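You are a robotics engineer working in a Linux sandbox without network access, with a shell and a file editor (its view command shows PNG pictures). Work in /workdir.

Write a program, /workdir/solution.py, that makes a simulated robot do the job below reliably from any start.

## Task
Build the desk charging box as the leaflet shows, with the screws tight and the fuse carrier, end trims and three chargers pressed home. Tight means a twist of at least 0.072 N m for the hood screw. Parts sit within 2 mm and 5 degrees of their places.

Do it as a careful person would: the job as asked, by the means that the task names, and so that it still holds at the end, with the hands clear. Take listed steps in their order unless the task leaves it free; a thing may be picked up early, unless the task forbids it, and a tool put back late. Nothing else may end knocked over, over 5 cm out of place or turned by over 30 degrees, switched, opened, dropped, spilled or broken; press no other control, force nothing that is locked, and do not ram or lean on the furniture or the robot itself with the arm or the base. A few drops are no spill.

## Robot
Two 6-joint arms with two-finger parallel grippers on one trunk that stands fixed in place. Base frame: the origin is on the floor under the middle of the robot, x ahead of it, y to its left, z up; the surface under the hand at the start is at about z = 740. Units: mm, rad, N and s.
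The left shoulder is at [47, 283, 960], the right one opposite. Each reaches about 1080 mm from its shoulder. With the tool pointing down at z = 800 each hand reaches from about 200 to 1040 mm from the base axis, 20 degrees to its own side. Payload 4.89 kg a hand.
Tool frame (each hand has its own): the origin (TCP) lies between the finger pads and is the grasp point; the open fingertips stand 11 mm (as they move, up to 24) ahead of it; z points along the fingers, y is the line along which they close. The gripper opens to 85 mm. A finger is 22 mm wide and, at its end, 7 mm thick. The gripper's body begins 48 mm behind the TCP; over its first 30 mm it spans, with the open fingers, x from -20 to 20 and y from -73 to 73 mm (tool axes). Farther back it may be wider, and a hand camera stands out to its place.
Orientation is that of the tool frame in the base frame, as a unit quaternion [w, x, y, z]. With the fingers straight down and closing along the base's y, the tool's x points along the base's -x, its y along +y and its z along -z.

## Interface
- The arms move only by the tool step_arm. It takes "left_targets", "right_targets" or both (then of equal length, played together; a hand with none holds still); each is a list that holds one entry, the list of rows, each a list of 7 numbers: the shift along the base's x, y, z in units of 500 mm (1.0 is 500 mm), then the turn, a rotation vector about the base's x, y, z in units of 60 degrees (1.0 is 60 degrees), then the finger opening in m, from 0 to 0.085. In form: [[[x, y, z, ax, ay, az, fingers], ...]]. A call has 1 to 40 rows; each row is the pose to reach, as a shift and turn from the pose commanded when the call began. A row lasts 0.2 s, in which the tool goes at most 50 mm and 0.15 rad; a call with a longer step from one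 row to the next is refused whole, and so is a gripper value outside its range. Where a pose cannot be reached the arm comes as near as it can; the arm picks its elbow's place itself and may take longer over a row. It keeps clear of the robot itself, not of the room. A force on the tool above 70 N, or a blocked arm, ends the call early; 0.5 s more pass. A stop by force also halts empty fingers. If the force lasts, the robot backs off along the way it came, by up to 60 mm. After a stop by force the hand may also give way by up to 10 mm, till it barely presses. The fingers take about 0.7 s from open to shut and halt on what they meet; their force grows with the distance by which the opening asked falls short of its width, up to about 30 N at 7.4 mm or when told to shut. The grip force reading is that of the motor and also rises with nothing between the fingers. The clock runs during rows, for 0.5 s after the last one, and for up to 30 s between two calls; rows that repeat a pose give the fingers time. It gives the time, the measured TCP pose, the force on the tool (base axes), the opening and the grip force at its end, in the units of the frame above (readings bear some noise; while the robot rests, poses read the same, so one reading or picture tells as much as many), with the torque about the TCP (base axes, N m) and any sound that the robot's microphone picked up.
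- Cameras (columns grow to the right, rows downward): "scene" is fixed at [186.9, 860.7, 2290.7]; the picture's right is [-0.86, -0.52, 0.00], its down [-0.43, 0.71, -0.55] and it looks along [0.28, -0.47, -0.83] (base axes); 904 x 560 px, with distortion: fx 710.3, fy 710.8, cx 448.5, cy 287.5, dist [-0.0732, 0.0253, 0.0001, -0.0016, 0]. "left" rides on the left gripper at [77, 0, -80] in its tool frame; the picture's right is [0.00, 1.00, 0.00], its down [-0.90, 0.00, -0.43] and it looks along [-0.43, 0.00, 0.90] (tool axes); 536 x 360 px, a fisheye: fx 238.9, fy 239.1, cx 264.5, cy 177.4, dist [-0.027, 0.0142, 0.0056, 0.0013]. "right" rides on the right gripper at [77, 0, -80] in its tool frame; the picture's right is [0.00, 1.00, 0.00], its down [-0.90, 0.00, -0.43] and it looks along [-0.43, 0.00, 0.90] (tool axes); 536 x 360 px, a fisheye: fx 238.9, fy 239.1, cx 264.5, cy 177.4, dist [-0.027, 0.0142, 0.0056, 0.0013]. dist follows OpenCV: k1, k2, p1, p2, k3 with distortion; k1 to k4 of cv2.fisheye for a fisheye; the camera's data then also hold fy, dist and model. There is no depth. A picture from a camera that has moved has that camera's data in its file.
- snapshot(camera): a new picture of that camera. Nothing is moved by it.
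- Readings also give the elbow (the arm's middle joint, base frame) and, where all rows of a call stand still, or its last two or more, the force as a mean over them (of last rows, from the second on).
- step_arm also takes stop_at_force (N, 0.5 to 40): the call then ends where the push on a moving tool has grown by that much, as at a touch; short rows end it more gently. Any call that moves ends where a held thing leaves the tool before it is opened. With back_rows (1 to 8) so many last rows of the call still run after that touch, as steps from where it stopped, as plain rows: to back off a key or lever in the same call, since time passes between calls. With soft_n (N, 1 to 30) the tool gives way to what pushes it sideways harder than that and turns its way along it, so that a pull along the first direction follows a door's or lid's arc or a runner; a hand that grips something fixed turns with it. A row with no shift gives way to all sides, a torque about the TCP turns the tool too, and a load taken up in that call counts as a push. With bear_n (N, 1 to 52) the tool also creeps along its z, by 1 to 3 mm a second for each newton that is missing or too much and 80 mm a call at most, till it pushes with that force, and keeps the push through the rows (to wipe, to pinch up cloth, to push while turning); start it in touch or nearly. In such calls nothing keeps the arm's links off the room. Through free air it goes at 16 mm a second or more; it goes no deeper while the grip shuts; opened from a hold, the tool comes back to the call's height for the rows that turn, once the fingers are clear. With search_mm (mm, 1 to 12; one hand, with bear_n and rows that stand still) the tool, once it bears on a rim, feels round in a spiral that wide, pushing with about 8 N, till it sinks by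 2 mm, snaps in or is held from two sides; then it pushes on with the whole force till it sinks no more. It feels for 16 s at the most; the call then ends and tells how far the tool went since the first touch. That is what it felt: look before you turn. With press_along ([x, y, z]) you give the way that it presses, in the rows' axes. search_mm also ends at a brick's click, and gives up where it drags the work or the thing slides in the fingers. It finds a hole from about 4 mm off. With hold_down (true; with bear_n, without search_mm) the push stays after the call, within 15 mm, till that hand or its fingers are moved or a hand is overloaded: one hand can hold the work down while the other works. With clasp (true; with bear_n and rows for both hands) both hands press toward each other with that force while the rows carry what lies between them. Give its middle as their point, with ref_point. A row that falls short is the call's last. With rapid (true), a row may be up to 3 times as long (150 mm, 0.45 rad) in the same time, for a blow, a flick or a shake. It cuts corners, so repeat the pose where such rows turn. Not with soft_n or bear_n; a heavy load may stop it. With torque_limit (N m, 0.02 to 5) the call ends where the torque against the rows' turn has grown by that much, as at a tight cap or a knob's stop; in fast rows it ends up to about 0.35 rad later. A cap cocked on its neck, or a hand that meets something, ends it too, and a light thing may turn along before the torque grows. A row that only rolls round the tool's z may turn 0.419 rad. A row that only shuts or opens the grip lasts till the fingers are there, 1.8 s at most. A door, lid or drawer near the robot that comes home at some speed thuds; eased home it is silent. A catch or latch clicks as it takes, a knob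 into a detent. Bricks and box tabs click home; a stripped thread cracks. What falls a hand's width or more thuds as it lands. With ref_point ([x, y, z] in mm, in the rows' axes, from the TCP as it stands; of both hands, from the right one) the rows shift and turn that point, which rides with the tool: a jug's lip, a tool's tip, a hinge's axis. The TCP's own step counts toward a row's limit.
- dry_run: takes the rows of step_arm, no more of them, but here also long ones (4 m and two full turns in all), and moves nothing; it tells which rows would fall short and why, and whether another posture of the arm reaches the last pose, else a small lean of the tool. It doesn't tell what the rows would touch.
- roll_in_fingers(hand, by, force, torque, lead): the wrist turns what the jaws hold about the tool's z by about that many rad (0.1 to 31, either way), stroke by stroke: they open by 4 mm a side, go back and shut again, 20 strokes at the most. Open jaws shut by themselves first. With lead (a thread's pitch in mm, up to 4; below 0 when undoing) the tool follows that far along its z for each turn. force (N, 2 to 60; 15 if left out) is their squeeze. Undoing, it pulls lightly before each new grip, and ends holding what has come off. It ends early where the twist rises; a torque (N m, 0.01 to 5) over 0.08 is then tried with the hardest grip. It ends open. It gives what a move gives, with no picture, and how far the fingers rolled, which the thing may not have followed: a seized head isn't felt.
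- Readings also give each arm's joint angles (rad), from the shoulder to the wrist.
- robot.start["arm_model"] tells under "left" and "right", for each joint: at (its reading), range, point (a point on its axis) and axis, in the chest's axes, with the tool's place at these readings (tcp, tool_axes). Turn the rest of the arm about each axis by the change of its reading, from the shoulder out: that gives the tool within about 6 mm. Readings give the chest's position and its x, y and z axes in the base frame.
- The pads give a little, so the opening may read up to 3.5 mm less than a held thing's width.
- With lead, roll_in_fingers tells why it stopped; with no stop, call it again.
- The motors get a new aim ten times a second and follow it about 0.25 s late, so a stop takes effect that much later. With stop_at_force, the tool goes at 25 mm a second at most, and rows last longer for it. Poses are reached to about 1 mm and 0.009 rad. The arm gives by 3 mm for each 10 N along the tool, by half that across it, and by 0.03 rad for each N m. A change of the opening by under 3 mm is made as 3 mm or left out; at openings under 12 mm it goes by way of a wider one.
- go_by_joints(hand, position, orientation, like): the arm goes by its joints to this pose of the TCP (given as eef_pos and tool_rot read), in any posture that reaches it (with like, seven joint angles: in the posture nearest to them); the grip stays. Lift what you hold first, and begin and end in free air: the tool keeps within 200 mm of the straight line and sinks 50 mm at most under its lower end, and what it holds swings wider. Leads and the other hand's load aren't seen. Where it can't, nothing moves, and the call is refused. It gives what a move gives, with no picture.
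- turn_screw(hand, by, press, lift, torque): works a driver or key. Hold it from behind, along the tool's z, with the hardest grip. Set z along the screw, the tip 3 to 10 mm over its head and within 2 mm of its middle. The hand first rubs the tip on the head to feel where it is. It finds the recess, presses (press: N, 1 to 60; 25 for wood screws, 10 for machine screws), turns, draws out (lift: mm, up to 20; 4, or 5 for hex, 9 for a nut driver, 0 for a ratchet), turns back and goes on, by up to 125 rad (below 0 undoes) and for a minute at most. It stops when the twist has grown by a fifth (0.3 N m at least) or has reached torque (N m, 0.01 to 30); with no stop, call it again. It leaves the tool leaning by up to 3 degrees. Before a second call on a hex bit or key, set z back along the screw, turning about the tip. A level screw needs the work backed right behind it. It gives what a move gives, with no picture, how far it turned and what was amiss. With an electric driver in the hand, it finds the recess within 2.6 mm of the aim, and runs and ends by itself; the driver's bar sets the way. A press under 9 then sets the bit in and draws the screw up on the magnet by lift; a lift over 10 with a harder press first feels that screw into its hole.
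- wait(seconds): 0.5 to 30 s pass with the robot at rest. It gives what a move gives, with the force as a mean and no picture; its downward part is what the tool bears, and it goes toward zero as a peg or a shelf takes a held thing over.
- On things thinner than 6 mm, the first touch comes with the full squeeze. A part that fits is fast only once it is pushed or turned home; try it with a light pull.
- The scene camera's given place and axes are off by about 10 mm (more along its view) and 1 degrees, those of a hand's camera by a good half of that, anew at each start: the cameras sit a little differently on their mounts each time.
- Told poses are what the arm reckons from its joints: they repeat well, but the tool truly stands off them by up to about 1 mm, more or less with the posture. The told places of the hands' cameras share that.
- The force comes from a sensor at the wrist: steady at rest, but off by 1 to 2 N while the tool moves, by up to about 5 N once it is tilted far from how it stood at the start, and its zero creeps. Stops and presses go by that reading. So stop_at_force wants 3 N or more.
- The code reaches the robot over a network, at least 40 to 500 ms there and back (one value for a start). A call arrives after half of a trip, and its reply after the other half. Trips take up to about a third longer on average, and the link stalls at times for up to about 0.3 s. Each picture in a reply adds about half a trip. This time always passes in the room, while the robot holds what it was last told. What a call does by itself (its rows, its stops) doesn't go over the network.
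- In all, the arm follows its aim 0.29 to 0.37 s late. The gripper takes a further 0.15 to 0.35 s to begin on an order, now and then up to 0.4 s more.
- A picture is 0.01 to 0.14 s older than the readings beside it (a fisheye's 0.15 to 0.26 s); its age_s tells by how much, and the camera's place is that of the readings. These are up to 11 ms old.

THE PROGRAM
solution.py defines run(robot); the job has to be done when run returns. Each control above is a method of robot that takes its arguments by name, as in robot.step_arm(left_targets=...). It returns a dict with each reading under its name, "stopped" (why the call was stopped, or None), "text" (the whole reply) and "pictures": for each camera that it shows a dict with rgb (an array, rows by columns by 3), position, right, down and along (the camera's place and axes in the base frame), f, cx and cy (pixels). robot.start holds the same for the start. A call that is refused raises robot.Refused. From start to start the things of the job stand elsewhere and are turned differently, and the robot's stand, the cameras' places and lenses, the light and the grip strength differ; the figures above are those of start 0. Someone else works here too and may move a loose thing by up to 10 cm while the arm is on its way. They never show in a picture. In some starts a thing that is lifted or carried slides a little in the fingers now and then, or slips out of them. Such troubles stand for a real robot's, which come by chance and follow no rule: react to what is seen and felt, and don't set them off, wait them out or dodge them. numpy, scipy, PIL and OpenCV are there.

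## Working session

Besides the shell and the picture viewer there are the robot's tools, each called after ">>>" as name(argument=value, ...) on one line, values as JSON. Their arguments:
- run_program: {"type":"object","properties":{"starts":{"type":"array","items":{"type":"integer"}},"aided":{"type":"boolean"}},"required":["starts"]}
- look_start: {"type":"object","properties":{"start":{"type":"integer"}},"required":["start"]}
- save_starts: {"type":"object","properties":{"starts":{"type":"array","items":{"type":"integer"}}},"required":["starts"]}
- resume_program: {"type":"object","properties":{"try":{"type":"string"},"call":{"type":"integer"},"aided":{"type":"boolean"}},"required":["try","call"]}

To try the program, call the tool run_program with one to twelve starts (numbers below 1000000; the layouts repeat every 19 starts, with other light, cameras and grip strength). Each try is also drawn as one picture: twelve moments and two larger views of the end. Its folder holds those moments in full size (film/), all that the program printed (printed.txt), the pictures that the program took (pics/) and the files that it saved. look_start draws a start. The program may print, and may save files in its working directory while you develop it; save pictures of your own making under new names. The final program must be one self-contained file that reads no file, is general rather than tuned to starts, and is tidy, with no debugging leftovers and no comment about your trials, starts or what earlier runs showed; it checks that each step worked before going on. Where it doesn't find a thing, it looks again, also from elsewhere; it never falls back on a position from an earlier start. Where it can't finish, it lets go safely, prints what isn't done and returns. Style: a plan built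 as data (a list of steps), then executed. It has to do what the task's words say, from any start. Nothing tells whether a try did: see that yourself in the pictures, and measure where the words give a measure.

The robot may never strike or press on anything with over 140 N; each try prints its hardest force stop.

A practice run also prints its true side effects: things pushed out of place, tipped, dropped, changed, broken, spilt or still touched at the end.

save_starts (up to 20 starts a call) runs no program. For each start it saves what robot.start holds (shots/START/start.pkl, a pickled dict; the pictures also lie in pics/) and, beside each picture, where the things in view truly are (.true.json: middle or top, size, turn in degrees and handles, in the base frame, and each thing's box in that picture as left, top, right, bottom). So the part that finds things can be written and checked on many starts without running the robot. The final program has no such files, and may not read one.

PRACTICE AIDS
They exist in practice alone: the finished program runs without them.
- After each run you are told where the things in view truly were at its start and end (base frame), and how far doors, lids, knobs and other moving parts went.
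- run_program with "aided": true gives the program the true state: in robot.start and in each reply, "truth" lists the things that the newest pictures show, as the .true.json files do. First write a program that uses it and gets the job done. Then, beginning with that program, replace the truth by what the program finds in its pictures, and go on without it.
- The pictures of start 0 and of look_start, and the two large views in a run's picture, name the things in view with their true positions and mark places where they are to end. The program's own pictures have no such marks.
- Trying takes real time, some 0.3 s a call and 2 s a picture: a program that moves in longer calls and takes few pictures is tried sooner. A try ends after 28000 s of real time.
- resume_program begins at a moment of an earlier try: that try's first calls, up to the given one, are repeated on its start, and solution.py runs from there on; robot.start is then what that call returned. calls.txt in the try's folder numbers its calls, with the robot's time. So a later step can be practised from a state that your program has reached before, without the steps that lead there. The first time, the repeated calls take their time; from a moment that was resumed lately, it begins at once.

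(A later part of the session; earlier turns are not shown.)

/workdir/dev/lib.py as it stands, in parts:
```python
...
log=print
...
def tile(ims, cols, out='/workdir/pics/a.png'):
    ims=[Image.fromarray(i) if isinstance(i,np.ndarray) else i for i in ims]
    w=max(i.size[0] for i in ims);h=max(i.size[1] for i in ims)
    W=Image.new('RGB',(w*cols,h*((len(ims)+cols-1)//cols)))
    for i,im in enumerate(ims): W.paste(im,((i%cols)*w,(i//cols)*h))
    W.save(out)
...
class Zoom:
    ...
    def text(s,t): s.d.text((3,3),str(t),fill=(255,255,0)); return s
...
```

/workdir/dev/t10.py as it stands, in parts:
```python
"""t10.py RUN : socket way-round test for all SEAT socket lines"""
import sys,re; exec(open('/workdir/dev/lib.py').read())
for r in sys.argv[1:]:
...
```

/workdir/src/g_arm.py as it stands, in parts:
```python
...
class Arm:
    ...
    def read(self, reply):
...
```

```bash
cd /workdir && cat src/i_cell.py src/p_plan.py; cat dev/hooks.py dev/full.py dev/build.sh
```

```text
# ---------------------------------------------------------------- the work place

CLEAR_HEIGHT = TABLE + 72   # above any loose part
TABLE_TOP = Boxes.spanning([(0, 2000, -1500, 1500, TABLE - 100, TABLE)])


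@dataclass(eq=False)
class Thing:
    kind: str
    place: np.ndarray = field(default_factory=shift)
    seat: np.ndarray = None     # its pose on the foot, once it is fitted
    lost: bool = True
    doubtful: bool = True       # it wants a close look before it is taken
    fast: bool = False          # it is pressed home, or screwed tight
    misses: int = 0             # how often it was not where it seemed to be

    @property
    def shape(self):
        return SHAPES[self.kind]

    @property
    def centre(self):
        return carry(self.place, self.shape.middle)

    def missed(self, why):
        """Notes that the thing could not be taken where it seemed to be. Gives the trouble to raise."""
        self.doubtful, self.misses = True, self.misses + 1
        return Trouble(why)


class Cell:
    """Both arms, what is known of the things round them, and safe ways to move and to look."""

    def __init__(self, robot):
        self.robot = robot
        self.left, self.right = self.arms = Arm(robot, "left"), Arm(robot, "right")
        self.things = [Thing(kind) for kind in SHAPES for _ in range(COUNTS.get(kind, 1))]
        self.table = None           # a frame, and the ranges of x and y that the table's top covers in it
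        self.troubles = 0           # how often the present step has failed
        self.rng = np.random.default_rng(0)
        self.room = TABLE_TOP

    def other(self, arm):
        return self.right if arm is self.left else self.left

    def holder(self, thing):
        return next((arm for arm in self.arms if arm.held is thing), None)

    def all(self, kind):
        return [thing for thing in self.things if thing.kind == kind]

    def one(self, kind):
        return self.all(kind)[0]

    def lying(self, *without):
        return [thing for thing in self.things if thing not in (*without, self.left.held, self.right.held)
                and not thing.lost and not (thing.seat is not None and self.one("foot").lost)]

    def obstacles(self, *without):
        return Boxes.union([self.room, *[t.shape.bulk.at(t.place) for t in self.lying(*without)]])

    def screens(self, *without):
        """What may hide a thing from a camera."""
        return Boxes.union([t.shape.boxes.at(t.place) for t in self.lying(*without)])

    def posture_fits(self, arm, tool, obstacles, margin=10.0):
        joints = arm.solve(tool)
        return joints is not None and arm.links(joints).clearance(obstacles, margin + 1) > margin

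    # ---- moving

    def home(self, arm):
        return shift(400, 420 if arm is self.left else -320, 1220) @ DOWN

    def raised(self, arm, tool, height):
        """The pose at this height, drawn in toward the shoulder as far as reach demands."""
        lifted = moved(tool, Z * max(0.0, height - tool[2, 3]))
        inward = unit((arm.base - tool[:3, 3]) * (1, 1, 0))
        for distance in range(0, 200, 20):
            joints = arm.solve(moved(lifted, distance * inward))
            if joints is not None:
                return joints
        return None

    def routes(self, arm, goal):
        yield []
        home = arm.solve(self.home(arm))
        for through_home, height in itertools.product((False, True), (850, 890, 940, 1000, 1070, 1140)):
            first, last = self.raised(arm, arm.tool, height), self.raised(arm, goal, height)
            if through_home:
                yield [first, home, last]
            else:
                yield from ([first], [last], [first, last])
        for distance, aside, height in itertools.product((0, 50), (70 * Y, -100 * X, -200 * X), (900, 1020, 1120)):
            first, last = (self.raised(arm, moved(back(tool, distance), aside), height) for tool in (arm.tool, goal))
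            yield [arm.solve(back(arm.tool, distance)), first, last, arm.solve(back(goal, distance))]

    def route(self, arm, goal, margin):
        """Rows of a way to the goal that keeps clear of everything, or None."""
        start, end = arm.solve(arm.tool), arm.solve(goal)
        start = arm.joints if start is None else start
        if end is None:
            return None
        obstacles = Boxes.union([self.obstacles(), self.other(arm).body()])
        hand = Boxes.union([hand_boxes(arm.opening), arm.load()])
        if arm.held is None:
            hand = Boxes.union([hand, finger_boxes(arm.asked)])

        def room(joints):
            return Boxes.union([hand.at(arm.forward(joints)), arm.links(joints)]).clearance(obstacles, margin)

        ends = [(arm.forward(joints), room(joints) - 1.5, hand.at(arm.forward(joints)).bottom() - 8)
                for joints in (start, end)]

        def is_clear(joints):
            tool = arm.forward(joints)
            floor = min(CLEAR_HEIGHT, *[low + 0.6 * np.hypot(*(tool - at)[:2, 3]) for at, _, low in ends])
            return (hand.at(tool).bottom() >= floor
                    and room(joints) >= min(margin, *[free + 0.12 * sum(gap(tool, at)) for at, free, _ in ends]))

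        for vias in self.routes(arm, goal):
            if any(via is None for via in vias):
                continue
            stops = [start, *vias, end]
            legs = [arm.sweep(a, b) for a, b in zip(stops, stops[1:])]
            rows = [start, *itertools.chain(*legs)]
            if all(is_clear(a + (b - a) * share) for share in (1, 0.33, 0.67) for a, b in zip(rows, rows[1:])):
                return [arm.forward(joints) for leg in legs for joints in (*leg, leg[-1])]
        return None

    def park(self, arm):
        if gap(arm.tool, self.home(arm))[0] > 20:
            self.go(arm, self.home(arm), alone=False)

    def go(self, arm, goal, alone=True):
        if alone:
            self.park(self.other(arm))
        for _ in range(3):
            rows = self.route(arm, goal, 20.0) or self.route(arm, goal, 7.0)
            if rows is None:
                raise NoWay(f"no clear way for the {arm.name} arm")
            stopped = arm.send([*arm.line(arm.tool, rows[0])[:-1], *rows])
            if stopped and "force" in stopped:
                raise Trouble(f"the {arm.name} arm met something on its way")
            if gap(arm.tool, goal)[0] < 4 and gap(arm.tool, goal)[1] < 2:
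                return
        raise Trouble(f"the {arm.name} arm does not get to its goal")

    # ---- looking

    def picture(self, arm):
        picture = self.robot.snapshot(camera=arm.name)["pictures"][arm.name]
        axes = Rotation.from_matrix(np.column_stack([picture[key] for key in ("right", "down", "along")])).as_matrix()
        tool = pose(axes @ MOUNT[:3, :3].T, arm.tool[:3, 3])
        other = self.other(arm)
        screens = Boxes.union([gripper_boxes(arm.opening).grown(0.7).at(tool),
                               hand_boxes(other.opening).grown(1.5).at(other.tool), other.links(other.joints)])
        view = View(picture, tool, arm.mount, arm.white, screens)
        view.arm, view.picture = arm, picture
        return view

    def outlooks(self, arm, point, distance, avoid=()):
        """Tool poses that show a point well from about this distance, the handiest first."""
        obstacles = Boxes.union([self.obstacles(), self.other(arm).body().grown(10)])
        screens = Boxes.union([self.room, self.screens(), self.other(arm).body()])
        screens = screens.only(screens.distances(point)[0] > 12)
        hand = Boxes.union([hand_boxes(max(arm.opening, arm.asked)), arm.load()])
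        sight = arm.mount[:3, :3] @ unit((0, -0.16, 1))
        ring = point + 22 * np.array([X, Y, -X, -Y, 0 * Z])
        floor = CLEAR_HEIGHT if any(thing.lost and thing.kind != "screw" for thing in self.things) else TABLE
        trials = []
        for yaw, pitch, stretch in itertools.product(range(0, 360, 30), (0, 15, -15, -30), (1, 1.3)):
            tool = turn(Z, yaw) @ turn(Y, pitch) @ DOWN
            eye = point - tool[:3, :3] @ sight * distance * stretch
            tool[:3, 3] = eye - tool[:3, :3] @ arm.mount[:3, 3]
            joints = arm.solve(tool)
            if joints is None:
                continue
            apart = min([np.degrees(np.arccos(np.clip(unit(eye - point) @ unit(seen - point), -1, 1)))
                         for seen in avoid] + [45])
            effort = abs(joints - arm.joints) @ (0.6, 0.3, 0.2, 0.3, 0.3, 0.25)
            hidden = screens.hide(eye, ring).mean()
            cost = effort + (45 - apart) / 14 + 3 * (stretch - 1) + abs(pitch + 8) / 60 + 3 * hidden
            trials.append((cost + min(self.troubles, 2) * self.rng.random(), tool, joints))
        for _, tool, joints in sorted(trials, key=lambda trial: trial[0]):
            body = Boxes.union([hand.at(tool), arm.links(joints)])
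            if body.clearance(obstacles, 15) > 12 and hand.at(tool).bottom() > floor:
                yield tool

    def watchers(self, point):
        """The hands in the order in which they are asked to look at a point: free ones first, then the nearer."""
        return sorted(self.arms, key=lambda arm: 1000 * (arm.held is not None) + np.linalg.norm(point - arm.base)
                      - 60 * (gap(arm.tool, self.home(arm))[0] > 20))

    def look(self, point, distance=155.0, avoid=(), arm=None, alone=True):
        for arm in [arm] if arm else self.watchers(point):
            if arm.held is None:
                arm.asked = OPEN
            if alone:
                self.park(self.other(arm))
            for tool in itertools.islice(self.outlooks(arm, np.asarray(point, float), distance, avoid), 6):
                if self.route(arm, tool, 7.0):
                    self.go(arm, tool, alone)
                    view = self.picture(arm)
                    view.screens = Boxes.union([view.screens, arm.load().at(view.tool)])
                    return view
        raise NoWay("there is no place to look from")

    def look_round(self, point, count=2, distance=155.0, arm=None):
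        views = []
        while len(views) < count:
            views.append(self.look(point, distance, [view.eye for view in views], arm))
            arm = views[-1].arm
        return views


# ---------------------------------------------------------------- the plan

@dataclass(frozen=True)
class Step:
    action: str
    kind: str = ""
    seat: tuple = None      # the part's place in the foot's frame
    depth: float = 0.0      # how far the part goes in on its way to the seat
    mate: str = ""          # the part that takes it, if that is not the foot
    push_fit: bool = False

    def __str__(self):
        return f"{self.action.replace('_', ' ')} {self.kind}".strip()


def pushed_home(kind, seat, depth, mate):
    return [Step(action, kind, seat, depth, mate, True) for action in ("fit", "press")]


SCREW_SEATS = [(x, 15 * side, HOOD_TOP - SCREW_HOME) for x in POSTS for side in SIDES]
PLAN = [
    Step("survey"),
    *[Step(action, colour + " bar", (34, lane, FLOOR), 7)
      for colour, lane in LANES.items() for action in ("fit", "press")],
    Step("fit", "fuse block", (FUSE_BAY, 0, FLOOR), 7),
    *pushed_home("fuse carrier", (FUSE_BAY, 0, 21.7), 12.3, "fuse block"),
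    *[Step("fit", kind, (x, 0, FLOOR), 20) for kind, x in zip(("switch", "socket", "socket", "socket", "usb"), BAYS)],
    Step("fit", "hood", (9.3, 0, FLOOR), 45),
    *[Step("start", "screw", seat) for seat in SCREW_SEATS],
    *[Step("tighten", "screw", seat) for seat in SCREW_SEATS],
    Step("stow_driver"),
    *[step for x in POSTS for step in pushed_home("trim", (x, 0, HOOD_TOP), 7, "hood")],
    *[step for x in BAYS[1:4] for step in pushed_home("charger", (x, 0, 29), 20, "socket")],
]
TRIES = 10


class Builder(Screwer):
    """Works through the plan, always at the first step that is not done."""

    def is_done(self, step):
        if step.action == "survey":
            return self.surveyed
        if step.action == "stow_driver":
            return self.driver_stowed()
        thing = self.seated(step)
        return thing is not None and (thing.fast or step.action in ("fit", "start"))

    def recover(self):
        """Gets the hands out of the work, and finds what has gone astray."""
        reply = self.robot.wait(seconds=0.5)
        for arm in self.arms:
            arm.read(reply)
            with contextlib.suppress(Trouble):
                arm.check_fingers()
            low = Boxes.union([hand_boxes(arm.opening), arm.load()]).at(arm.tool).bottom()
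            if low < CLEAR_HEIGHT + 10:
                self.lift(arm, CLEAR_HEIGHT + 20 - low)
        for thing in self.lying() + [thing for thing in self.things if thing.lost] if self.surveyed else ():
            small_and_loose = thing.kind in PARTS and thing.seat is None and thing.shape.radius < 50
            if thing.lost or (thing.doubtful and small_and_loose):
                self.locate(thing)

    def build(self, plan):
        """Gives the steps that could not be done."""
        failures, shaken = collections.Counter(), False
        while left := [step for step in plan if not self.is_done(step)]:
            step = left[0]
            self.troubles = failures[step]
            if self.troubles == TRIES:
                break
            try:
                log("STEP", step, step.seat, self.troubles)
                if shaken:
                    self.recover()
                shaken = False
                getattr(self, step.action)(step)
                log_done(self, step)
            except (Trouble, ValueError, self.robot.Refused) as trouble:
                log(_tb.format_exc()) if isinstance(trouble, ValueError) else None
                print(f"{step}: {trouble}")
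                log("TROUBLE", step, trouble)
                failures[step], shaken = failures[step] + 1, True
        return left

    def finish(self):
        """Lets go of whatever is still held and takes the hands out of the way."""
        last = [functools.partial(action, arm) for action in (self.put_down, self.park) for arm in self.arms]
        for action in (self.free_hands, self.free_hands, *last):
            with contextlib.suppress(Trouble, ValueError, self.robot.Refused):
                action()


def run(robot):
    builder = Builder(robot)
    left = builder.build(PLAN)
    builder.finish()
    print("Not done: " + ", ".join(map(str, left)) if left else "The charging box is built.")


# ======== dev hooks
import time as _time, pickle as _pickle, traceback as _tb, os as _os
np.set_printoptions(suppress=True, linewidth=200, precision=2)
_T0 = _time.time(); _N = [0, 0]; _LOG = open('log.txt', 'w'); _TRUTH = {}
def log(*a):
    print('[%d %.0fs]' % (_N[0], _time.time() - _T0), *a, file=_LOG, flush=True)
def desc(T): return '%s y%.1f t%.1f' % (T[:3, 3].round(1), heading(T), tilt(T))
def rel(A, B):
    r = inverse(A) @ B; return '%s %s' % (r[:3, 3].round(2), np.degrees(rotation_vector(r)).round(1))
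class _Spy:
    def __init__(s, r): s._r = r; s.start = r.start; s.Refused = r.Refused; s.seen = list(r.start.get('truth') or []); s.truth = []
    def __getattr__(s, k):
        f = getattr(s._r, k)
        def g(**kw):
            o = f(**kw); _N[0] += 1; s.last = o
            if o.get('truth'): s.truth = o['truth']; s.seen = o['truth'] + [t for t in getattr(s, 'seen', []) if all(t['name'] != u['name'] or np.linalg.norm(np.subtract(t['centre'], u['centre'])) > 8 for u in o['truth'])]
            if k == 'snapshot': return o
            h = kw.get('hand') or ('left' if 'left_targets' in kw else 'right' if 'right_targets' in kw else None)
            opt = {a: b for a, b in kw.items() if not a.endswith('_targets')}
            n = len(kw[h + '_targets'][0]) if k == 'step_arm' else ''
            extra = [l for l in o['text'].split('\n') if l and not l.startswith(('left_', 'right_', 'chest', 'time', 'truth')) and 'joints allow' not in l]
            hs = [h] if h else ['left', 'right']
            log('   ', k, n, opt or '', *['%s %s F%s M%s w%s g%s' % (h[0], o[h + '_eef_pos'], o[h + '_wrist_force'], o[h + '_wrist_torque'], o[h + '_gripper_width'], o[h + '_grasp_force']) for h in hs if h + '_eef_pos' in o], 't', o.get('time'), ('STOP ' + str(o['stopped'])) if o['stopped'] else '', ' | '.join(extra)[:600])
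            return o
        return g
_picture = Cell.picture
def _pic(self, arm):
    v = _picture(self, arm); v.n = _N[1]; _N[1] += 1
    p = dict(v.picture); p['rgb'] = None
    _pickle.dump(dict(pic=p, png=cv2.imencode('.png', v.picture['rgb'])[1], tool=v.tool, mount=arm.mount, white=arm.white, hand=arm.name, screens=vars(v.screens), opening=arm.opening,
        things=[(t.kind, t.place) for t in self.lying()], held=[(a.held.kind, a.tool @ inverse(a.grip)) for a in self.arms if a.held is not None], truth=getattr(self.robot, 'truth', None), call=_N[0]), open('w%03d.pkl' % v.n, 'wb'))
    log('    picture', v.n, arm.name)
    return v
Cell.picture = _pic
_STATE = None
def snap(c, **extra):
    idx = lambda t: None if t is None else c.things.index(t)
    d = dict(things=[{k: v for k, v in vars(t).items() if k != 'views'} for t in c.things], room=vars(c.room),
        arms=[dict(mount=a.mount, white=a.white, asked=a.asked, held=idx(a.held), grip=a.grip, width=a.width) for a in c.arms],
        start={k: c.robot.start[k] for k in ('arm_model', 'chest position')}, extra=extra, call=_N[0],
        more={k: v for k, v in vars(c).items() if k not in ('robot', 'left', 'right', 'arms', 'things', 'room') and k in ('table','driver_home','surveyed')})
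    _pickle.dump(d, open('state_%04d.pkl' % _N[0], 'wb')); log('snap', _N[0], extra)
def restore(robot, cls):
    import base64
    d = _pickle.loads(base64.b64decode(_STATE)); robot.start = {**d['start'], **robot.start}; _N[0] = d['call']
    c = cls(robot); c.room = Boxes(**d['room']); c.things = [Thing(**t) for t in d['things']]; vars(c).update(d.get('more', {}))
    for a, s in zip(c.arms, d['arms']):
        vars(a).update(s); a.held = None if s['held'] is None else c.things[s['held']]
    c.extra = d['extra']
    return c

_NAME={'charging box foot':'foot','green busbar':'green bar','brown busbar':'brown bar','blue busbar':'blue bar','fuse block':'fuse block','switch module':'switch','socket module':'socket','usb module':'usb','window hood':'hood','fuse carrier':'fuse carrier','hood screw':'screw','end trim':'trim','cube charger':'charger'}
def versus(c, t):
    """how a thing's believed pose differs from the nearest truth seen"""
    T = [u for u in c.robot.seen if _NAME.get(u['name']) == t.kind]
    if not T: return 'no truth'
    u = min(T, key=lambda u: np.linalg.norm(u['centre'] - t.centre)); k = 360 // len(t.shape.twins)
    return 'd%s yaw %.0f tilt %.0f/%.0f' % ((t.centre - u['centre']).round(1), (heading(t.place) - u['yaw'] + k / 2) % k - k / 2, tilt(t.place), u['tilt'])


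def log_done(c, step):
    if step.action == 'survey':
        for t in c.things:
            if t.kind in _NAME.values(): log('VS', t.kind, versus(c, t))
    elif step.kind: log('DONE', step, versus(c, c.seated(step)))
    snap(c)
def run(robot):
    robot = _Spy(robot); c = restore(robot, Builder) if _STATE else Builder(robot)
    try:
        left = c.build(PLAN); c.finish(); print('LEFT %d' % len(left) if left else 'BUILT'); log('END', len(left))
    except Exception:
        log(_tb.format_exc()); print(_tb.format_exc()[-300:])
    snap(c)
#!/bin/bash
# build.sh [extra dev files... | state.pkl]  -> solution.py
cd /workdir; cat src/*.py > solution.py
for f in "$@"; do
  if [[ $f == *.pkl ]]; then echo "_STATE = '$(base64 -w0 $f)'" >> solution.py; else cat $f >> solution.py; fi
done
python3 -c "import ast;ast.parse(open('/workdir/solution.py').read())" && wc -l solution.py
```

```bash
cd /workdir && python3 - <<'E'
exec(open('dev/lib.py').read())
import json
fs=sorted(glob.glob('runs/037_start99/pics/*_right.png'), key=lambda f:int(os.path.basename(f).split('_')[0]))[-14:]
ims=[]
for f in fs:
    im=Image.open(f).convert('RGB'); a=np.asarray(im).astype(float)+8
    y=np.log(a[...,:2].mean(2)/a[...,2]); y=cv2.GaussianBlur(y,(0,0),2); y[:60]=0; y[220:]=0; y[:,:180]=0; y[:,360:]=0
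    r,c=np.unravel_index(y.argmax(),y.shape)
    t=im.crop((c-35,r-35,c+35,r+35)).resize((280,280),Image.BICUBIC); ImageDraw.Draw(t).text((3,3),os.path.basename(f)); ims.append(t)
tile(ims,5)
print(open(fs[-1].replace('.png','.json')).read())
E
cat src/j_eyes.py src/c_parts.py
```

```text
{"position": [637.6, -322.3, 864.6], "right": [0.8673, 0.4977, -0.0029], "down": [0.3792, -0.6569, 0.6517], "along": [0.3225, -0.5663, -0.7585], "f": 238.9, "cx": 264.5, "cy": 177.4, "fy": 239.1, "dist": [-0.027, 0.0142, 0.0056, 0.0013], "model": "fisheye", "age_s": 0.203}


# ---------------------------------------------------------------- measuring things

ON_TABLE = (5, 5, 0.1, 0.0005, 0.0005, 0.05)
CLEARLY = 0.55  # the support that is asked where a mistake is likely


def trusted(kind):
    """The support from which a thing counts as seen."""
    return 0.7 if kind == "screw" else 0.4


@functools.cache
def assembly(members):
    return Shape.joined([(SHAPES[kind], offset) for kind, offset in members])


def ways_round(shape, place, count):
    """So many ways to turn a shape on its spot."""
    pivot = shift(*carry(place, shape.middle * (0, 0, 1)))
    return [about(pivot, turn(Z, 360 * k / count)) @ place for k in range(count)]


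def best_way_round(shape, place, views, others, slack, count):
    ways = [refine(shape, way, views, others, slack) for way in ways_round(shape, place, count)]
    return max(((support(shape, way, views, others), way) for way in ways), key=lambda pair: pair[0])


def at_rest(shape, score, place, views, others):
    """Lays a shape that is nearly level quite flat, if the views show it about as well that way."""
    up = place[:3, abs(place[2, :3]).argmax()]
    up = up * np.sign(up[2])
    if up[2] < np.cos(0.14):
        return score, place
    level = about(shift(*carry(place, shape.middle)), pose(Rotation.from_rotvec(np.cross(up, Z)).as_matrix())) @ place
    sinks = [ground - shape.bulk.at(level).bottom() for ground in (TABLE, BOARD)]
    trials = [(moved(level, sink * Z), LYING) for sink in sinks if abs(sink) < 1.6]
    for trial, slack in [*trials, (level, (5, 5, 5, 1e-4, 1e-4, 0.5))]:
        trial = refine(shape, trial, views, others, slack, reaches=(3, 2, 1.5))
        if support(shape, trial, views, others) > 0.92 * score:
            return support(shape, trial, views, others), trial
    return score, place


def if_better(shape, score, place, views, others):
    """Lets a long shape rise and lean, if the views show it clearly better that way."""
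    pivot = place @ shift(*shape.middle)
    moves = displacements(pivot, [0], steps(6, 2), steps(6, 2), Y, np.degrees(steps(9, 3) / shape.radius))
    free = at_rest(shape, *hunt(shape, place, views, others, moves, (5, 5, 5, 0.05, 0.05, 0.05)), views, others)
    return free if free[0] > 1.2 * score else (score, place)


def trim_way_up(place, views, others):
    """A trim's pose, turned over if the views call for it: its top is plain, and its underside has pockets."""
    plainness = 0.0
    for (way, sign), view in itertools.product(((place, 1), (place @ TRIM_OVER, -1)), views):
        face = carry(way, grid(steps(7.5, 0.75), steps(23, 0.75), [12.2]).reshape(-1, 3))
        seen = view.sees(face, others)
        if unit(view.eye - face.mean(0)) @ way[:3, 2] > 0.4 and seen.mean() > 0.7:
            light = view.colours(face).mean(1).reshape(21, -1).astype(np.float32) + 0.01
            grooves = 1 - light / cv2.morphologyEx(light, cv2.MORPH_CLOSE, np.ones((7, 7)))
            plainness += sign * (0.25 - np.percentile(grooves.ravel()[seen], 90))
    return place @ TRIM_OVER if plainness < 0 else place


def nudges(place, reach, step=1.5, degrees=2):
    return displacements(shift(*place[:3, 3]), steps(reach, step), steps(reach, step), [0], Z, steps(degrees, 2))


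class Eyes(Cell):
    """Measures things from close by."""

    def fitted(self):
        return [thing for thing in self.things if thing.seat is not None]

    def box_shape(self):
        members = [(thing.kind, tuple(thing.seat[:3, 3])) for thing in self.fitted() if thing.kind != "screw"]
        return assembly((("foot", (0, 0, 0)), *members))

    def place_box(self, place):
        self.one("foot").place = place
        for thing in self.fitted():
            thing.place = place @ thing.seat

    def measure_box(self, views, others=None):
        """Fits the foot and all that is on it to the views. Tells whether they show it about where it was."""
        foot = self.one("foot")
        along = np.clip(carry(inverse(foot.place), np.mean([view.tool[:3, 3] for view in views], axis=0))[0], -140, 140)
        others = Boxes.union([others or Boxes(), self.screens(foot, *self.fitted())])
        score, place = hunt(self.box_shape(), foot.place, views, others, nudges(foot.place @ shift(along), 9), ON_TABLE)
        log("  box %.2f" % score, rel(foot.place, place))
        if score > trusted("foot"):
            self.place_box(place)
        return score > trusted("foot")

    def see_box(self, views, others=None):
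        if not self.measure_box(views, others):
            self.one("foot").doubtful = True
            raise Trouble("the box does not show where it was")

    def adjust(self, thing, views, others, slack, reach=6.0):
        """Support and pose of a thing that lies within a few mm of where it is thought to be."""
        if thing.kind == "screw":
            return fit_screw(thing.place, glints(thing.centre, 14, views, others), slack, blurs=(2, 1.2, 0.5, 0.1))
        moves = displacements(shift(*thing.centre), *[steps(min(reach, 2 * free), 1.5) for free in slack[:3]])
        return hunt(thing.shape, thing.place, views, others, moves, slack, loyalty=1.25)

    def recognise(self, kind, point, views, others):
        """Support and pose of a small part near a point, in whatever attitude."""
        if kind == "screw":
            return search_screw(point, views, others)
        found = search(SHAPES[kind], point, views, others)
        centre = carry(found[1], SHAPES[kind].middle)
        if np.linalg.norm(centre - point) > 7:
            found = max(found, search(SHAPES[kind], centre, views, others), key=lambda pair: pair[0])
        score, place = at_rest(SHAPES[kind], *found, views, others)
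        if kind == "trim":
            place = trim_way_up(place @ TRIM_OVER if tilt(place) > 95 else place, views, others)
        return score, place

    def buried(self, point, *without):
        """Tells whether a point lies well inside something else, where the middle of a loose part cannot be."""
        return self.screens(*without).distances(point).min() < -2.5

    def close_views(self, thing, arm=None):
        if thing.shape.radius < 80:
            distance = 125 if thing.kind == "screw" else 115 + 1.1 * thing.shape.radius
            return self.look_round(thing.centre, 2, distance, arm)
        if thing.kind == "driver":
            return self.look_round(carry(thing.place, 130 * Z), 2, 230, arm)
        ends = [carry(thing.place, thing.shape.middle + side * 0.5 * thing.shape.high[0] * X) for side in SIDES]
        views, nearest = [], arm or self.watchers(thing.centre)[0]
        along = np.linspace(-1.2, 1.2, 9)[:, None] * thing.place[:3, 0]
        avoid = Z + along
        for end in sorted(ends, key=lambda end: np.linalg.norm(end - nearest.tool[:3, 3])):
            views.append(self.look(end, 190, end + avoid, arm))
            avoid = np.r_[avoid, unit(views[-1].eye - end) + along]
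        return views

    def examine(self, thing):
        """Finds out exactly how a thing lies. Tells whether it is still there."""
        views, others, shape = self.close_views(thing), self.screens(thing), thing.shape
        if thing.kind == "foot":
            thing.doubtful = not self.measure_box(views)
            return not thing.doubtful
        if thing.kind == "screw":
            score, place = self.recognise("screw", thing.centre, views, others)
        elif shape.radius < 50:
            kept = hunt(shape, thing.place, views, others, nudges(shift(*thing.centre), 9), FREE)
            fresh = self.recognise(thing.kind, thing.centre, views, others)
            score, place = max(fresh, at_rest(shape, *kept, views, others), key=lambda pair: pair[0])
            if thing.kind == "trim":
                turned_over = place[:3, 2] @ thing.place[:3, 2] < -0.7
                place = trim_way_up(place @ TRIM_OVER if turned_over else place, views, others)
            if self.buried(carry(place, shape.middle), thing) or (thing.misses and score < CLEARLY):
                score = 0.0
        else:
            place = hunt(shape, thing.place, views, others, nudges(shift(*thing.centre), 9), LYING)[1]
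            score, place = best_way_round(shape, place, views, others, LYING, 2 // len(shape.twins))
            if score < 0.5:
                score, place = if_better(shape, score, place, views, others)
        log("examine", thing.kind, "%.2f" % score, desc(place))
        if score > trusted(thing.kind):
            thing.place, thing.doubtful = place, False
        return score > trusted(thing.kind)

    def confirm(self, thing, view):
        """Checks from the hand that is about to take a thing that it is still there."""
        others, slack = self.screens(thing), (2, 2, 0.5, 0.01, 0.01, 0.05)
        if thing.kind.endswith("bar"):
            sideways = 0.05, 2, 0.05, 1e-3, 1e-3, 0.02
            place = refine(thing.shape, thing.place, [view], others, sideways, thing.place, (3, 2, 1.5))
            score = support(thing.shape, place, [view], others)
        else:
            score, place = self.adjust(thing, [view], others, slack)
        log("  confirm %.2f" % score, rel(thing.place, place))
        if score < trusted(thing.kind) * 0.85 ** (1 + self.troubles):
            raise thing.missed(f"the {thing.kind} does not show where it was")
        thing.place = place


# ---------------------------------------------------------------- the parts

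HALF_TURN = turn(Z, 180)
BAYS = (-70, -18, 34, 86, 138)
POSTS = (-160, 178)
FUSE_BAY = -118.5
FLOOR = 8.0
LANES = {"green": 0.0, "brown": -12.5, "blue": 12.5}
SIDES = (-1, 1)


def patch(x0, x1, y0, y1, z, colour):
    return x0, x1, y0, y1, z - 0.3, z, colour


def foot_shape():
    solids = [(-196, 196, -34, 34, 0, 8, "black", 2), (-195.5, -174.5, -17, 17, 8, 32.5, "black")]
    solids += [(-143, 166, side * 23.7, side * 25, 8, 14.7, "black") for side in SIDES]
    solids += [(x - 1.75, x + 1.75, -23.7, 23.7, 8, 14.7, "black") for x in (-141, -96, 164)]
    solids += [(x + 24.25, x + 27.75, side * near, side * far, 8, 14.7, "black")
               for x in BAYS[:4] for side in SIDES for near, far in ((3.5, 9), (16, 23.7))]
    solids += [(x - 7.8, x + 7.8, -22.8, 22.8, 8, 44, "black") for x in POSTS]
    return Shape(solids, [patch(14, 54, y - 2.2, y + 2.2, 8, colour) for colour, y in LANES.items()],
                 [(x, 15 * side, 44, 2.7) for x in POSTS for side in SIDES], spacing=2.5,
                 bulk=[*solids[:7], *[(x + 24.25, x + 27.75, -23.7, 23.7, 8, 14.7) for x in BAYS[:4]], *solids[-2:]])


def hood_shape():
    ribs = [-182, -135.5, -119.5, *[x - 9 + 21 * side for x in BAYS for side in SIDES], 182]
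    solids = [(x0, x1, -21, 21, 36, 39, "grey") for x0, x1 in zip(ribs[::2], ribs[1::2])]
    for side in SIDES:
        solids += [(-182, 182, side * 26.5, side * 29, 0, 39, "grey"),
                   (-182, 182, side * 21, side * 26.5, 36, 39, "grey"),
                   (side * 179.5, side * 182, -26.5, 26.5, 0, 36, "grey"),
                   (-135.5, -119.5, side * 14.8, side * 21, 36, 39, "grey"),
                   (side * 166, side * 172, -3, 3, 39, 46, "grey", 2.9)]
    return Shape(solids, rings=[(169 * a, 15 * b, 39, 2.8) for a in SIDES for b in SIDES], spacing=2.5,
                 bulk=[(-182, 182, -29, 29, 0, 39), *[solid for solid in solids if len(solid) > 7]])


def module_shape(colour, extras=(), holes=(), twins=()):
    solids = [(-22.4, 22.4, -22.4, 22.4, 20, 36, colour), (-19.7, 19.7, -19.7, 19.7, 36, 41, colour), *extras]
    solids += [(-22.4, 22.4, side * 19.1, side * 22.4, 0, 20, colour) for side in SIDES]
    return Shape(solids, [patch(*hole, 41, "hole") for hole in holes], twins=twins)


def bar_shape(colour, height):
    return Shape([(-126.5, 126.5, -2.5, 2.5, 0, height, colour)], [patch(-122, 122, -1.4, 1.4, height, "copper")],
                 twins=[HALF_TURN], spacing=3)


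def board_shape(half_x, half_y, fixtures=(), twins=()):
    return Shape([(-half_x, half_x, -half_y, half_y, 0, 12, "wood"), *fixtures], twins=twins, spacing=4)


PINS = ((-2.4, 2.4, 7, 15.8), (7.45, 14.75, -12.2, -7.4), (-14.75, -7.45, -12.2, -7.4))
SHAPES = {
    "foot": foot_shape(),
    "hood": hood_shape(),
    "green bar": bar_shape("green", 10),
    "brown bar": bar_shape("brown", 18),
    "blue bar": bar_shape("blue", 18),
    "fuse block": Shape([(-19, 19, -22.5, 22.5, 0, 26, "orange")], [patch(-6.5, 6.5, -13.5, 13.5, 26, "hole")],
                        [(13 * side, y, 26, 2.6) for side in SIDES for y in (-13, 0, 13)], [HALF_TURN]),
    "fuse carrier": Shape([(-6, 6, -13, 13, 1.3, 28.7, "red"), (-4.7, 4.7, -11.7, 11.7, 0, 1.3, "red")],
                          [(6 * a, 5.7 * a, 4.9 * b, 11.1 * b, 2.5, 10, "steel") for a in SIDES for b in SIDES],
                          twins=[HALF_TURN], spacing=1),
    "switch": module_shape("black", [(-8, 8, -13, 13, 41, 45, "red")], twins=[HALF_TURN]),
    "socket": module_shape("white", holes=PINS),
    "usb": module_shape("blue", holes=[(2.8 * side, 15.1 * side, -2.6, 2.6) for side in SIDES], twins=[HALF_TURN]),
    "trim": Shape([(-11, 11, -28, 28, 0, 12, "black", 1.2)], twins=[HALF_TURN]),
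    "charger": Shape([(-21.5, 21.5, -22, 22, 20, 48, "white", 4),
                      *[(x0 + 0.4, x1 - 0.4, y0 + 0.4, y1 - 0.4, 0 if y0 > 0 else 3, 20, "brass")
                        for x0, x1, y0, y1 in PINS]],
                     [patch(-6.4, 6.4, -14, -8.8, 48, "blue")]),
    "screw": Shape([(-2.1, 2.1, -2.1, 2.1, 0, 12, "brass", 2.05), (-4.3, 4.3, -4.3, 4.3, 12, 16, "brass", 4.25)],
                   rings=[(0, 0, 14, 4.3)], spacing=1),
    "driver": Shape([(-20.9, 20.9, -20.9, 20.9, 117.2, 225.7, "blue", 6.2),
                     (-14, 14, -14, 14, 100, 117.2, "black", 13.9),
                     (-31, -14, -4, 4, 104, 112, "red"), (14, 21, -4, 4, 104, 112, "green"),
                     (-3, 3, -3, 3, 14, 92, "steel", 2.95)],
                    [*[(-13, 13, 20.9 * side, 20.6 * side, 131, 195.2, "black") for side in SIDES],
                     patch(-5.1, 5.1, -1.2, 1.2, 225.7, "white"), patch(-1.2, 1.2, -5.1, 5.1, 225.7, "white")],
                    spacing=2,
                    bulk=[(-21, 21, -21, 21, 117, 226), (-31, 21, -14, 14, 92, 117), (-3, 3, -3, 3, 5, 92)]),
    "stand": Shape([(-35, 35, -52.5, 52.5, 0, 70, "wood")], rings=[(0, 0, 70, 4)], twins=[HALF_TURN], spacing=2),
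    "module board": board_shape(134.5, 99.5, twins=[HALF_TURN]),
    "bar board": board_shape(99, 194.5, [(x + 3.5 * side, x + 7.5 * side, y - 5, y + 5, 12, 28, "wood")
                                         for x in (-82, -46, -10) for y in (-90, 90) for side in SIDES]),
    "tray": board_shape(99.2, 104.5, [(-86, -62, -33, 92, 12, 20, "wood"),
                                      *[(46, 81, y + 17 * side, y + 21 * side, 12, 34, "wood")
                                        for y in (-68, 0, 68) for side in SIDES]]),
    "leaflet": Shape([(0, 5, -210, 210, 4, 303, "white")], spacing=4, bulk=[(-2, 60, -213, 213, 0, 308)]),
}
TRIM_OVER = shift(z=12) @ turn(Y, 180)  # a trim has the same outline either way up
COUNTS = {"socket": 3, "trim": 2, "charger": 3, "screw": 4}
LEAFLET_LEAN = 30.0
BOARDS = ("bar board", "module board", "tray")
PARTS = [kind for kind in SHAPES if kind not in ("foot", "driver", "stand", "leaflet", *BOARDS)]
```

View /workdir/pics/a.png

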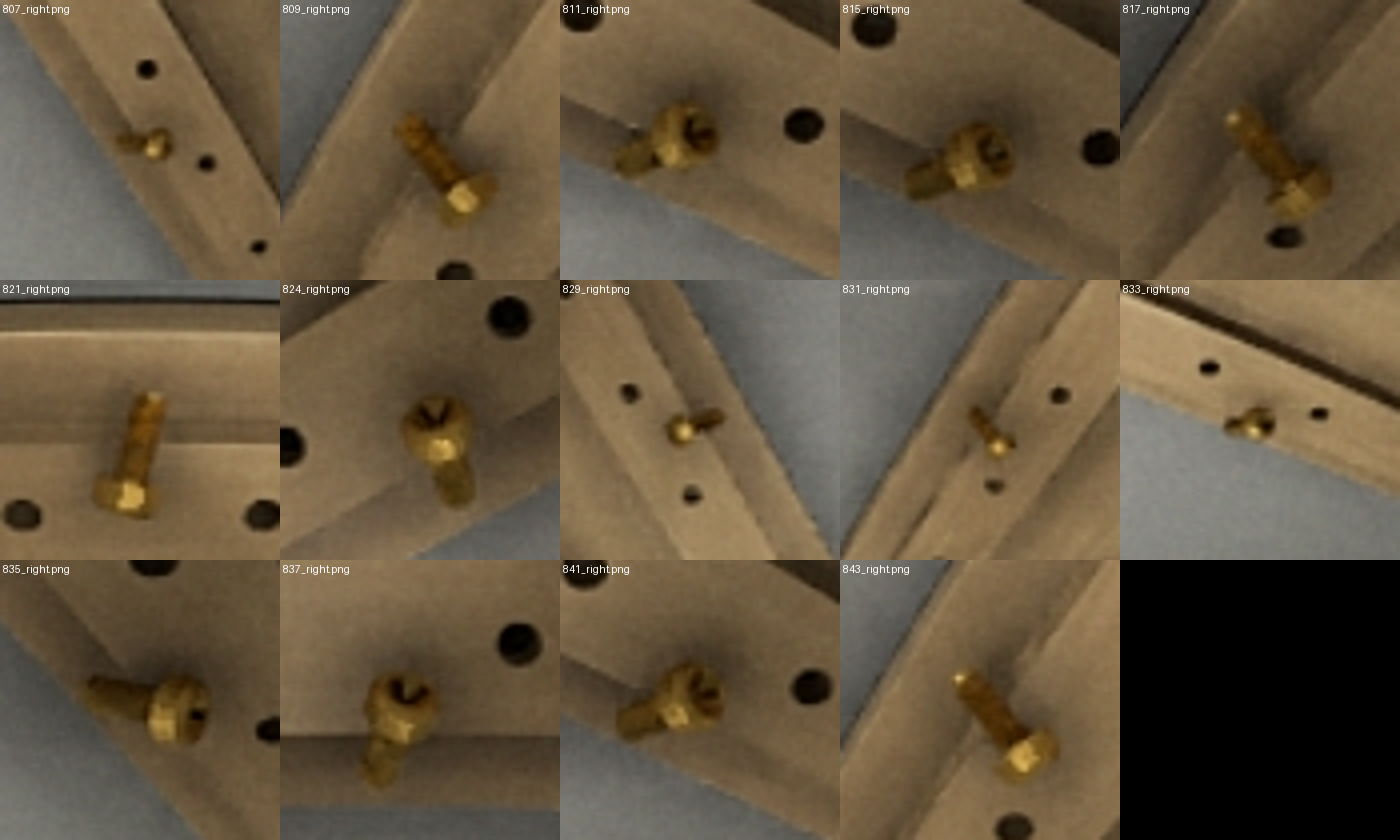

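```bash
cd /workdir && ls runs | tail -30 | tr '\n' ' '; ls runs/035_start81/state_* | tr '\n' ' '; cat src/g_arm.py; sed -n 60,123p src/b_shape.py
```

```text
034_start66 034_start67 034_start68 034_start69 034_start70 035_start77 035_start81 035_start82 035_start83 035_start84 035_start85 035_start86 035_start87 035_start88 035_start89 035_start92 035_start93 036_start92 037_start100 037_start101 037_start102 037_start103 037_start104 037_start105 037_start106 037_start95 037_start96 037_start97 037_start98 037_start99 runs/035_start81/state_0112.pkl runs/035_start81/state_0150.pkl runs/035_start81/state_0160.pkl runs/035_start81/state_0192.pkl runs/035_start81/state_0202.pkl runs/035_start81/state_0237.pkl runs/035_start81/state_0247.pkl runs/035_start81/state_0270.pkl runs/035_start81/state_0296.pkl runs/035_start81/state_0304.pkl runs/035_start81/state_0327.pkl runs/035_start81/state_0354.pkl runs/035_start81/state_0380.pkl runs/035_start81/state_0408.pkl runs/035_start81/state_0433.pkl runs/035_start81/state_0461.pkl runs/035_start81/state_0487.pkl runs/035_start81/state_0514.pkl runs/035_start81/state_0540.pkl runs/035_start81/state_0585.pkl runs/035_start81/state_0617.pkl runs/035_start81/state_0631.pkl runs/035_start81/state_0647.pkl runs/035_start81/state_0664.pkl runs/035_start81/state_0677.pkl runs/035_start81/state_0710.pkl runs/035_start81/state_0718.pkl runs/035_start81/state_0746.pkl runs/035_start81/state_0754.pkl runs/035_start81/state_0785.pkl runs/035_start81/state_0793.pkl runs/035_start81/state_0826.pkl runs/035_start81/state_0834.pkl runs/035_start81/state_0864.pkl runs/035_start81/state_0872.pkl runs/035_start81/state_0873.pkl 

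# ---------------------------------------------------------------- arms

UPPER_ARM, FOREARM, WRIST_ASIDE, WRIST_AHEAD, TOOL_LENGTH = 425.0, 392.0, 127.0, 100.0, 242.0
OPEN, EMPTY = 85.0, 1.0


class Arm:
    """One arm: its readings, its kinematics and the rows that move it."""

    def __init__(self, robot, name):
        self.robot, self.name = robot, name
        self.sign = -1 if name == "left" else 1
        model = robot.start["arm_model"][name]
        self.base = np.array(robot.start["chest position"]) + model["point"][0]
        self.limits = np.delete(np.array(model["range"]), 2, axis=0) + (0.06, -0.06)
        self.limits[4] = 0.3, np.pi - 0.3
        self.asked = OPEN
        self.mount, self.white = MOUNT, np.full(3, 140.0)
        self.held = self.grip = self.width = None
        self.read(robot.start)

    def read(self, reply):
        w, x, y, z = reply[self.name + "_tool_rot"]
        self.tool = pose(Rotation.from_quat([x, y, z, w]).as_matrix(), reply[self.name + "_eef_pos"])
        self.opening = float(reply[self.name + "_gripper_width"])
        self.force = np.array(reply[self.name + "_wrist_force"], float)
        self.torque = np.array(reply[self.name + "_wrist_torque"], float)
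        self.text = reply.get("text", "")
        self.joints = np.delete(np.array(reply[self.name + "_joint angles"], float), 2)
        return reply

    def solve(self, tool):
        """Joint angles for a tool pose, elbow up; None where it is out of reach."""
        along = tool[:3, 2]
        wrist = tool[:3, 3] - TOOL_LENGTH * along - self.base
        radius = np.hypot(*wrist[:2])
        if radius < 2 * WRIST_ASIDE:
            return None
        azimuth = np.arctan2(wrist[1], wrist[0]) - np.arcsin(self.sign * WRIST_ASIDE / radius)
        ahead, aside = np.array([[np.cos(azimuth), np.sin(azimuth), 0], [-np.sin(azimuth), np.cos(azimuth), 0]])
        link = unit(np.cross(along, aside))
        out, up = (wrist - WRIST_AHEAD * link) @ ahead, (wrist - WRIST_AHEAD * link)[2]
        bend = (out ** 2 + up ** 2 - UPPER_ARM ** 2 - FOREARM ** 2) / (2 * UPPER_ARM * FOREARM)
        if abs(bend) > 1:
            return None
        elbow = np.arccos(bend)
        lift = np.arctan2(out, up) - np.arctan2(FOREARM * np.sin(elbow), UPPER_ARM + FOREARM * bend)
        joints = np.array([self.sign * azimuth, lift, elbow, lift + elbow - np.arctan2(-link[2], link @ ahead),
                           np.arccos(np.clip(self.sign * along @ aside, -1, 1)),
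                           self.sign * np.arctan2(link @ tool[:3, 1], -link @ tool[:3, 0])])
        return joints if ((joints >= self.limits[:, 0]) & (joints <= self.limits[:, 1])).all() else None

    def _frames(self, joints):
        swing, lift, elbow, pitch, yaw, roll = joints
        plane = pose(None, self.base) @ turn(Z, np.degrees(self.sign * swing))
        upper = plane @ turn(Y, np.degrees(lift))
        fore = upper @ shift(z=UPPER_ARM) @ turn(Y, np.degrees(elbow))
        wrist = fore @ shift(z=FOREARM) @ turn(Y, -np.degrees(pitch))
        lean = turn(X, self.sign * (90 - np.degrees(yaw)))
        flange = wrist @ shift(WRIST_AHEAD, self.sign * WRIST_ASIDE) @ lean @ DOWN
        return upper, fore, wrist, flange @ turn(Z, self.sign * np.degrees(roll)) @ shift(z=TOOL_LENGTH)

    def forward(self, joints):
        return self._frames(joints)[-1]

    def links(self, joints):
        """Boxes round upper arm, forearm and wrist."""
        upper, fore, wrist, tool = self._frames(joints)
        s = self.sign
        return Boxes.union([
            Boxes.spanning([(-55, 55, s * 80, s * 200, -60, UPPER_ARM + 60)]).at(upper),
            Boxes.spanning([(-42, 42, -45, 45, -55, FOREARM)]).at(fore),
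            Boxes.spanning([(-40, 40, -s * 60, s * 85, -40, 40), (-58, 60, s * 87, s * 167, -40, 40)]).at(wrist),
            Boxes.spanning([(-38, 38, -38, 38, -TOOL_LENGTH - 58, -150)]).at(tool)])

    def above(self, tool):
        return self.tool[2, 3] - tool[2, 3]

    def load(self):
        """What the hand holds, in the tool frame."""
        return Boxes() if self.held is None else self.held.shape.bulk.at(inverse(self.grip))

    def body(self):
        return Boxes.union([self.links(self.joints), hand_boxes(self.opening).at(self.tool), self.load().at(self.tool)])

    def holds(self, width):
        return max(width - 4.5, EMPTY) < self.opening < width + 2.5

    def check_fingers(self):
        """Notes it if the held thing has left the fingers or turned between them."""
        thing, gone = self.held, self.opening < EMPTY or "left the tool" in self.text
        if thing is None or (self.holds(self.width) and not gone):
            return
        if not gone:
            self.width = self.opening + 1
            raise Trouble(f"the {thing.kind} turned in the fingers")
        thing.place, thing.lost, self.held = self.tool @ inverse(self.grip), True, None
        raise Trouble(f"the {thing.kind} left the fingers")

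    def line(self, start, end, pace=40.0):
        distance, angle = gap(start, end)
        count = int(max(distance / pace, angle / 7.5)) + 1
        return [between(start, end, (k + 1) / count) for k in range(count)]

    def sweep(self, start, end):
        """Joint angles on the straight way between two postures, one for each row."""
        fine = [self.forward(joints) for joints in np.linspace(start, end, 7)]
        steps = np.array([gap(a, b) for a, b in zip(fine, fine[1:])])
        count = int(6 * (steps / (43, 7.8)).max()) + 1
        return list(np.linspace(start, end, count + 1)[1:])

    def send(self, poses, **options):
        """Plays poses as rows. Gives why it stopped, or None."""
        for first in range(0, len(poses), 20):
            rows = [[*(p[:3, 3] - self.tool[:3, 3]) / 500, *rotation_vector(p @ inverse(self.tool)) / (np.pi / 3),
                     self.asked / 1000] for p in poses[first:first + 20]]
            reply = self.read(self.robot.step_arm(**{self.name + "_targets": [np.array(rows).tolist()]}, **options))
            self.check_fingers()
            if reply["stopped"]:
                return reply["stopped"]
            if first + 20 < len(poses) and gap(self.tool, poses[first + 19])[0] > 6:
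                return "fell short"
        return None

    def slide(self, target, pace=40.0, **options):
        """A straight move."""
        return self.send(self.line(self.tool, target, pace) + [target], **options)

    def settle(self, target, way=-Z, within=0.35):
        """Lines the tool up for a move along this way. Joints stick in tiny moves, so it steps aside and back."""
        aside = moved(target, 1.5 * unit(np.cross(Z, target[:3, 3] - self.base)) - 3 * way)
        for _ in range(3):
            miss = (self.tool - target)[:3, 3]
            log("    settle", miss.round(1))
            lined_up = np.linalg.norm(np.cross(miss, way)) < within and gap(self.tool, target)[1] < 0.4
            if lined_up and abs(miss @ way) < 1.2:
                return
            self.send([*self.line(self.tool, aside, 10), aside, between(aside, target, 0.6), target])

    def fingers(self, opening):
        self.asked = float(np.clip(opening, 0, OPEN))
        self.send([self.tool] * 3)

    def feel(self, target, pace=2.0):
        """Goes toward the target until the tool touches something. Tells whether it did."""
        return self.slide(target, pace, stop_at_force=5) is not None

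    def bear(self, force, poses=None):
        """Pushes straight down with this force, standing still or on the way through these poses."""
        return self.send(poses or [self.tool] * 10, bear_n=force, press_along=[0, 0, -1])
            filled = (labels > 0).sum(1)
            mixed = labels.max(1) != np.where(labels > 0, labels, 99).min(1)
            real = (filled % 2 == 1) | ((filled == 2) & mixed)
            points.append(found[real])
            alongs.append(np.tile(np.eye(3)[axis], (real.sum(), 1)))
            outs.append(unit((labels[real] == 0) @ around))
            marks.append(np.where(mixed, 2.0, np.where(filled == 3, 0.4, 1.0))[real])
        for x, y, z, radius in rings:
            angle = np.linspace(0, 2 * np.pi, 14, endpoint=False)
            spoke = np.stack([np.cos(angle), np.sin(angle), 0 * angle], 1)
            points.append((x, y, z) + radius * spoke)
            alongs.append(np.cross(Z, spoke))
            outs.append(np.tile(Z, (len(angle), 1)))
            marks.append(np.ones(len(angle)))
        self.points, self.alongs, self.outs, self.marks = map(np.concatenate, (points, alongs, outs, marks))

    def _round_edges(self, solids):
        self.radii = np.zeros(len(self.points))
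        for solid in solids:
            box, radius = Boxes.spanning([solid]), solid[7]
            depth = box.halves[0] - abs(self.points - box.centres[0])
            on_edge = ((abs(depth) < 0.01).sum(1) == 2) & (depth > -0.01).all(1)
            self.radii[on_edge] = radius
            self.marks[on_edge & (depth.max(1) < radius)] = 0

    def _cover_faces(self, rings):
        points, normals = [], []
        for (span, _, _), axis, side in itertools.product(self.items, range(3), range(2)):
            found = grid(*[span[k, side:side + 1] if k == axis else self._steps(span[k], 2.5 * self.spacing)
                           for k in range(3)]).reshape(-1, 3)
            points.append(found)
            normals.append(np.tile(np.eye(3)[axis] * (2 * side - 1), (len(found), 1)))
        points, normals = np.concatenate(points), np.concatenate(normals)
        labels = self._label(points - 0.05 * normals)
        bare = (labels > 0) & (self._label(points + 0.05 * normals) == 0)
        for x, y, z, radius in rings:
            bare &= np.linalg.norm(points - (x, y, z), axis=1) > radius + 1
        self.skin, self.normals, self.tints = points[bare], normals[bare], labels[bare] - 1


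def finger_reach(opening):
    """How far the fingertips stand ahead of the TCP."""
    return np.sqrt(57.5 ** 2 - (opening / 2 - 5.7) ** 2) - 33.0


def finger_boxes(opening):
    inner, tip = opening / 2, finger_reach(opening)
    spans = []
    for side in (-1, 1):
        spans += [(-11, 11, side * inner, side * (inner + 7.5), tip - 37.5, tip),
                  (-7.5, 7.5, side * (inner + 7.5), side * (inner + 13.6), tip - 42, tip - 8),
                  (-19.5, 19.5, side * inner, side * (inner + 15), tip - 62, tip - 39),
                  (-13.5, 13.5, side * (inner + 15), side * (inner + 32), tip - 62, tip - 44)]
    return Boxes.spanning(spans)


def gripper_boxes(opening):
    width = max(opening / 2 + 32, 56)
    return Boxes.union([finger_boxes(opening),
                        Boxes.spanning([(-20, 20, -width, width, -90, -48), (-38, 38, -45, 45, -160, -74)])])


def hand_boxes(opening):
    return Boxes.union([gripper_boxes(opening), Boxes.spanning([(38, 96, -20, 20, -116, -72)])])
```

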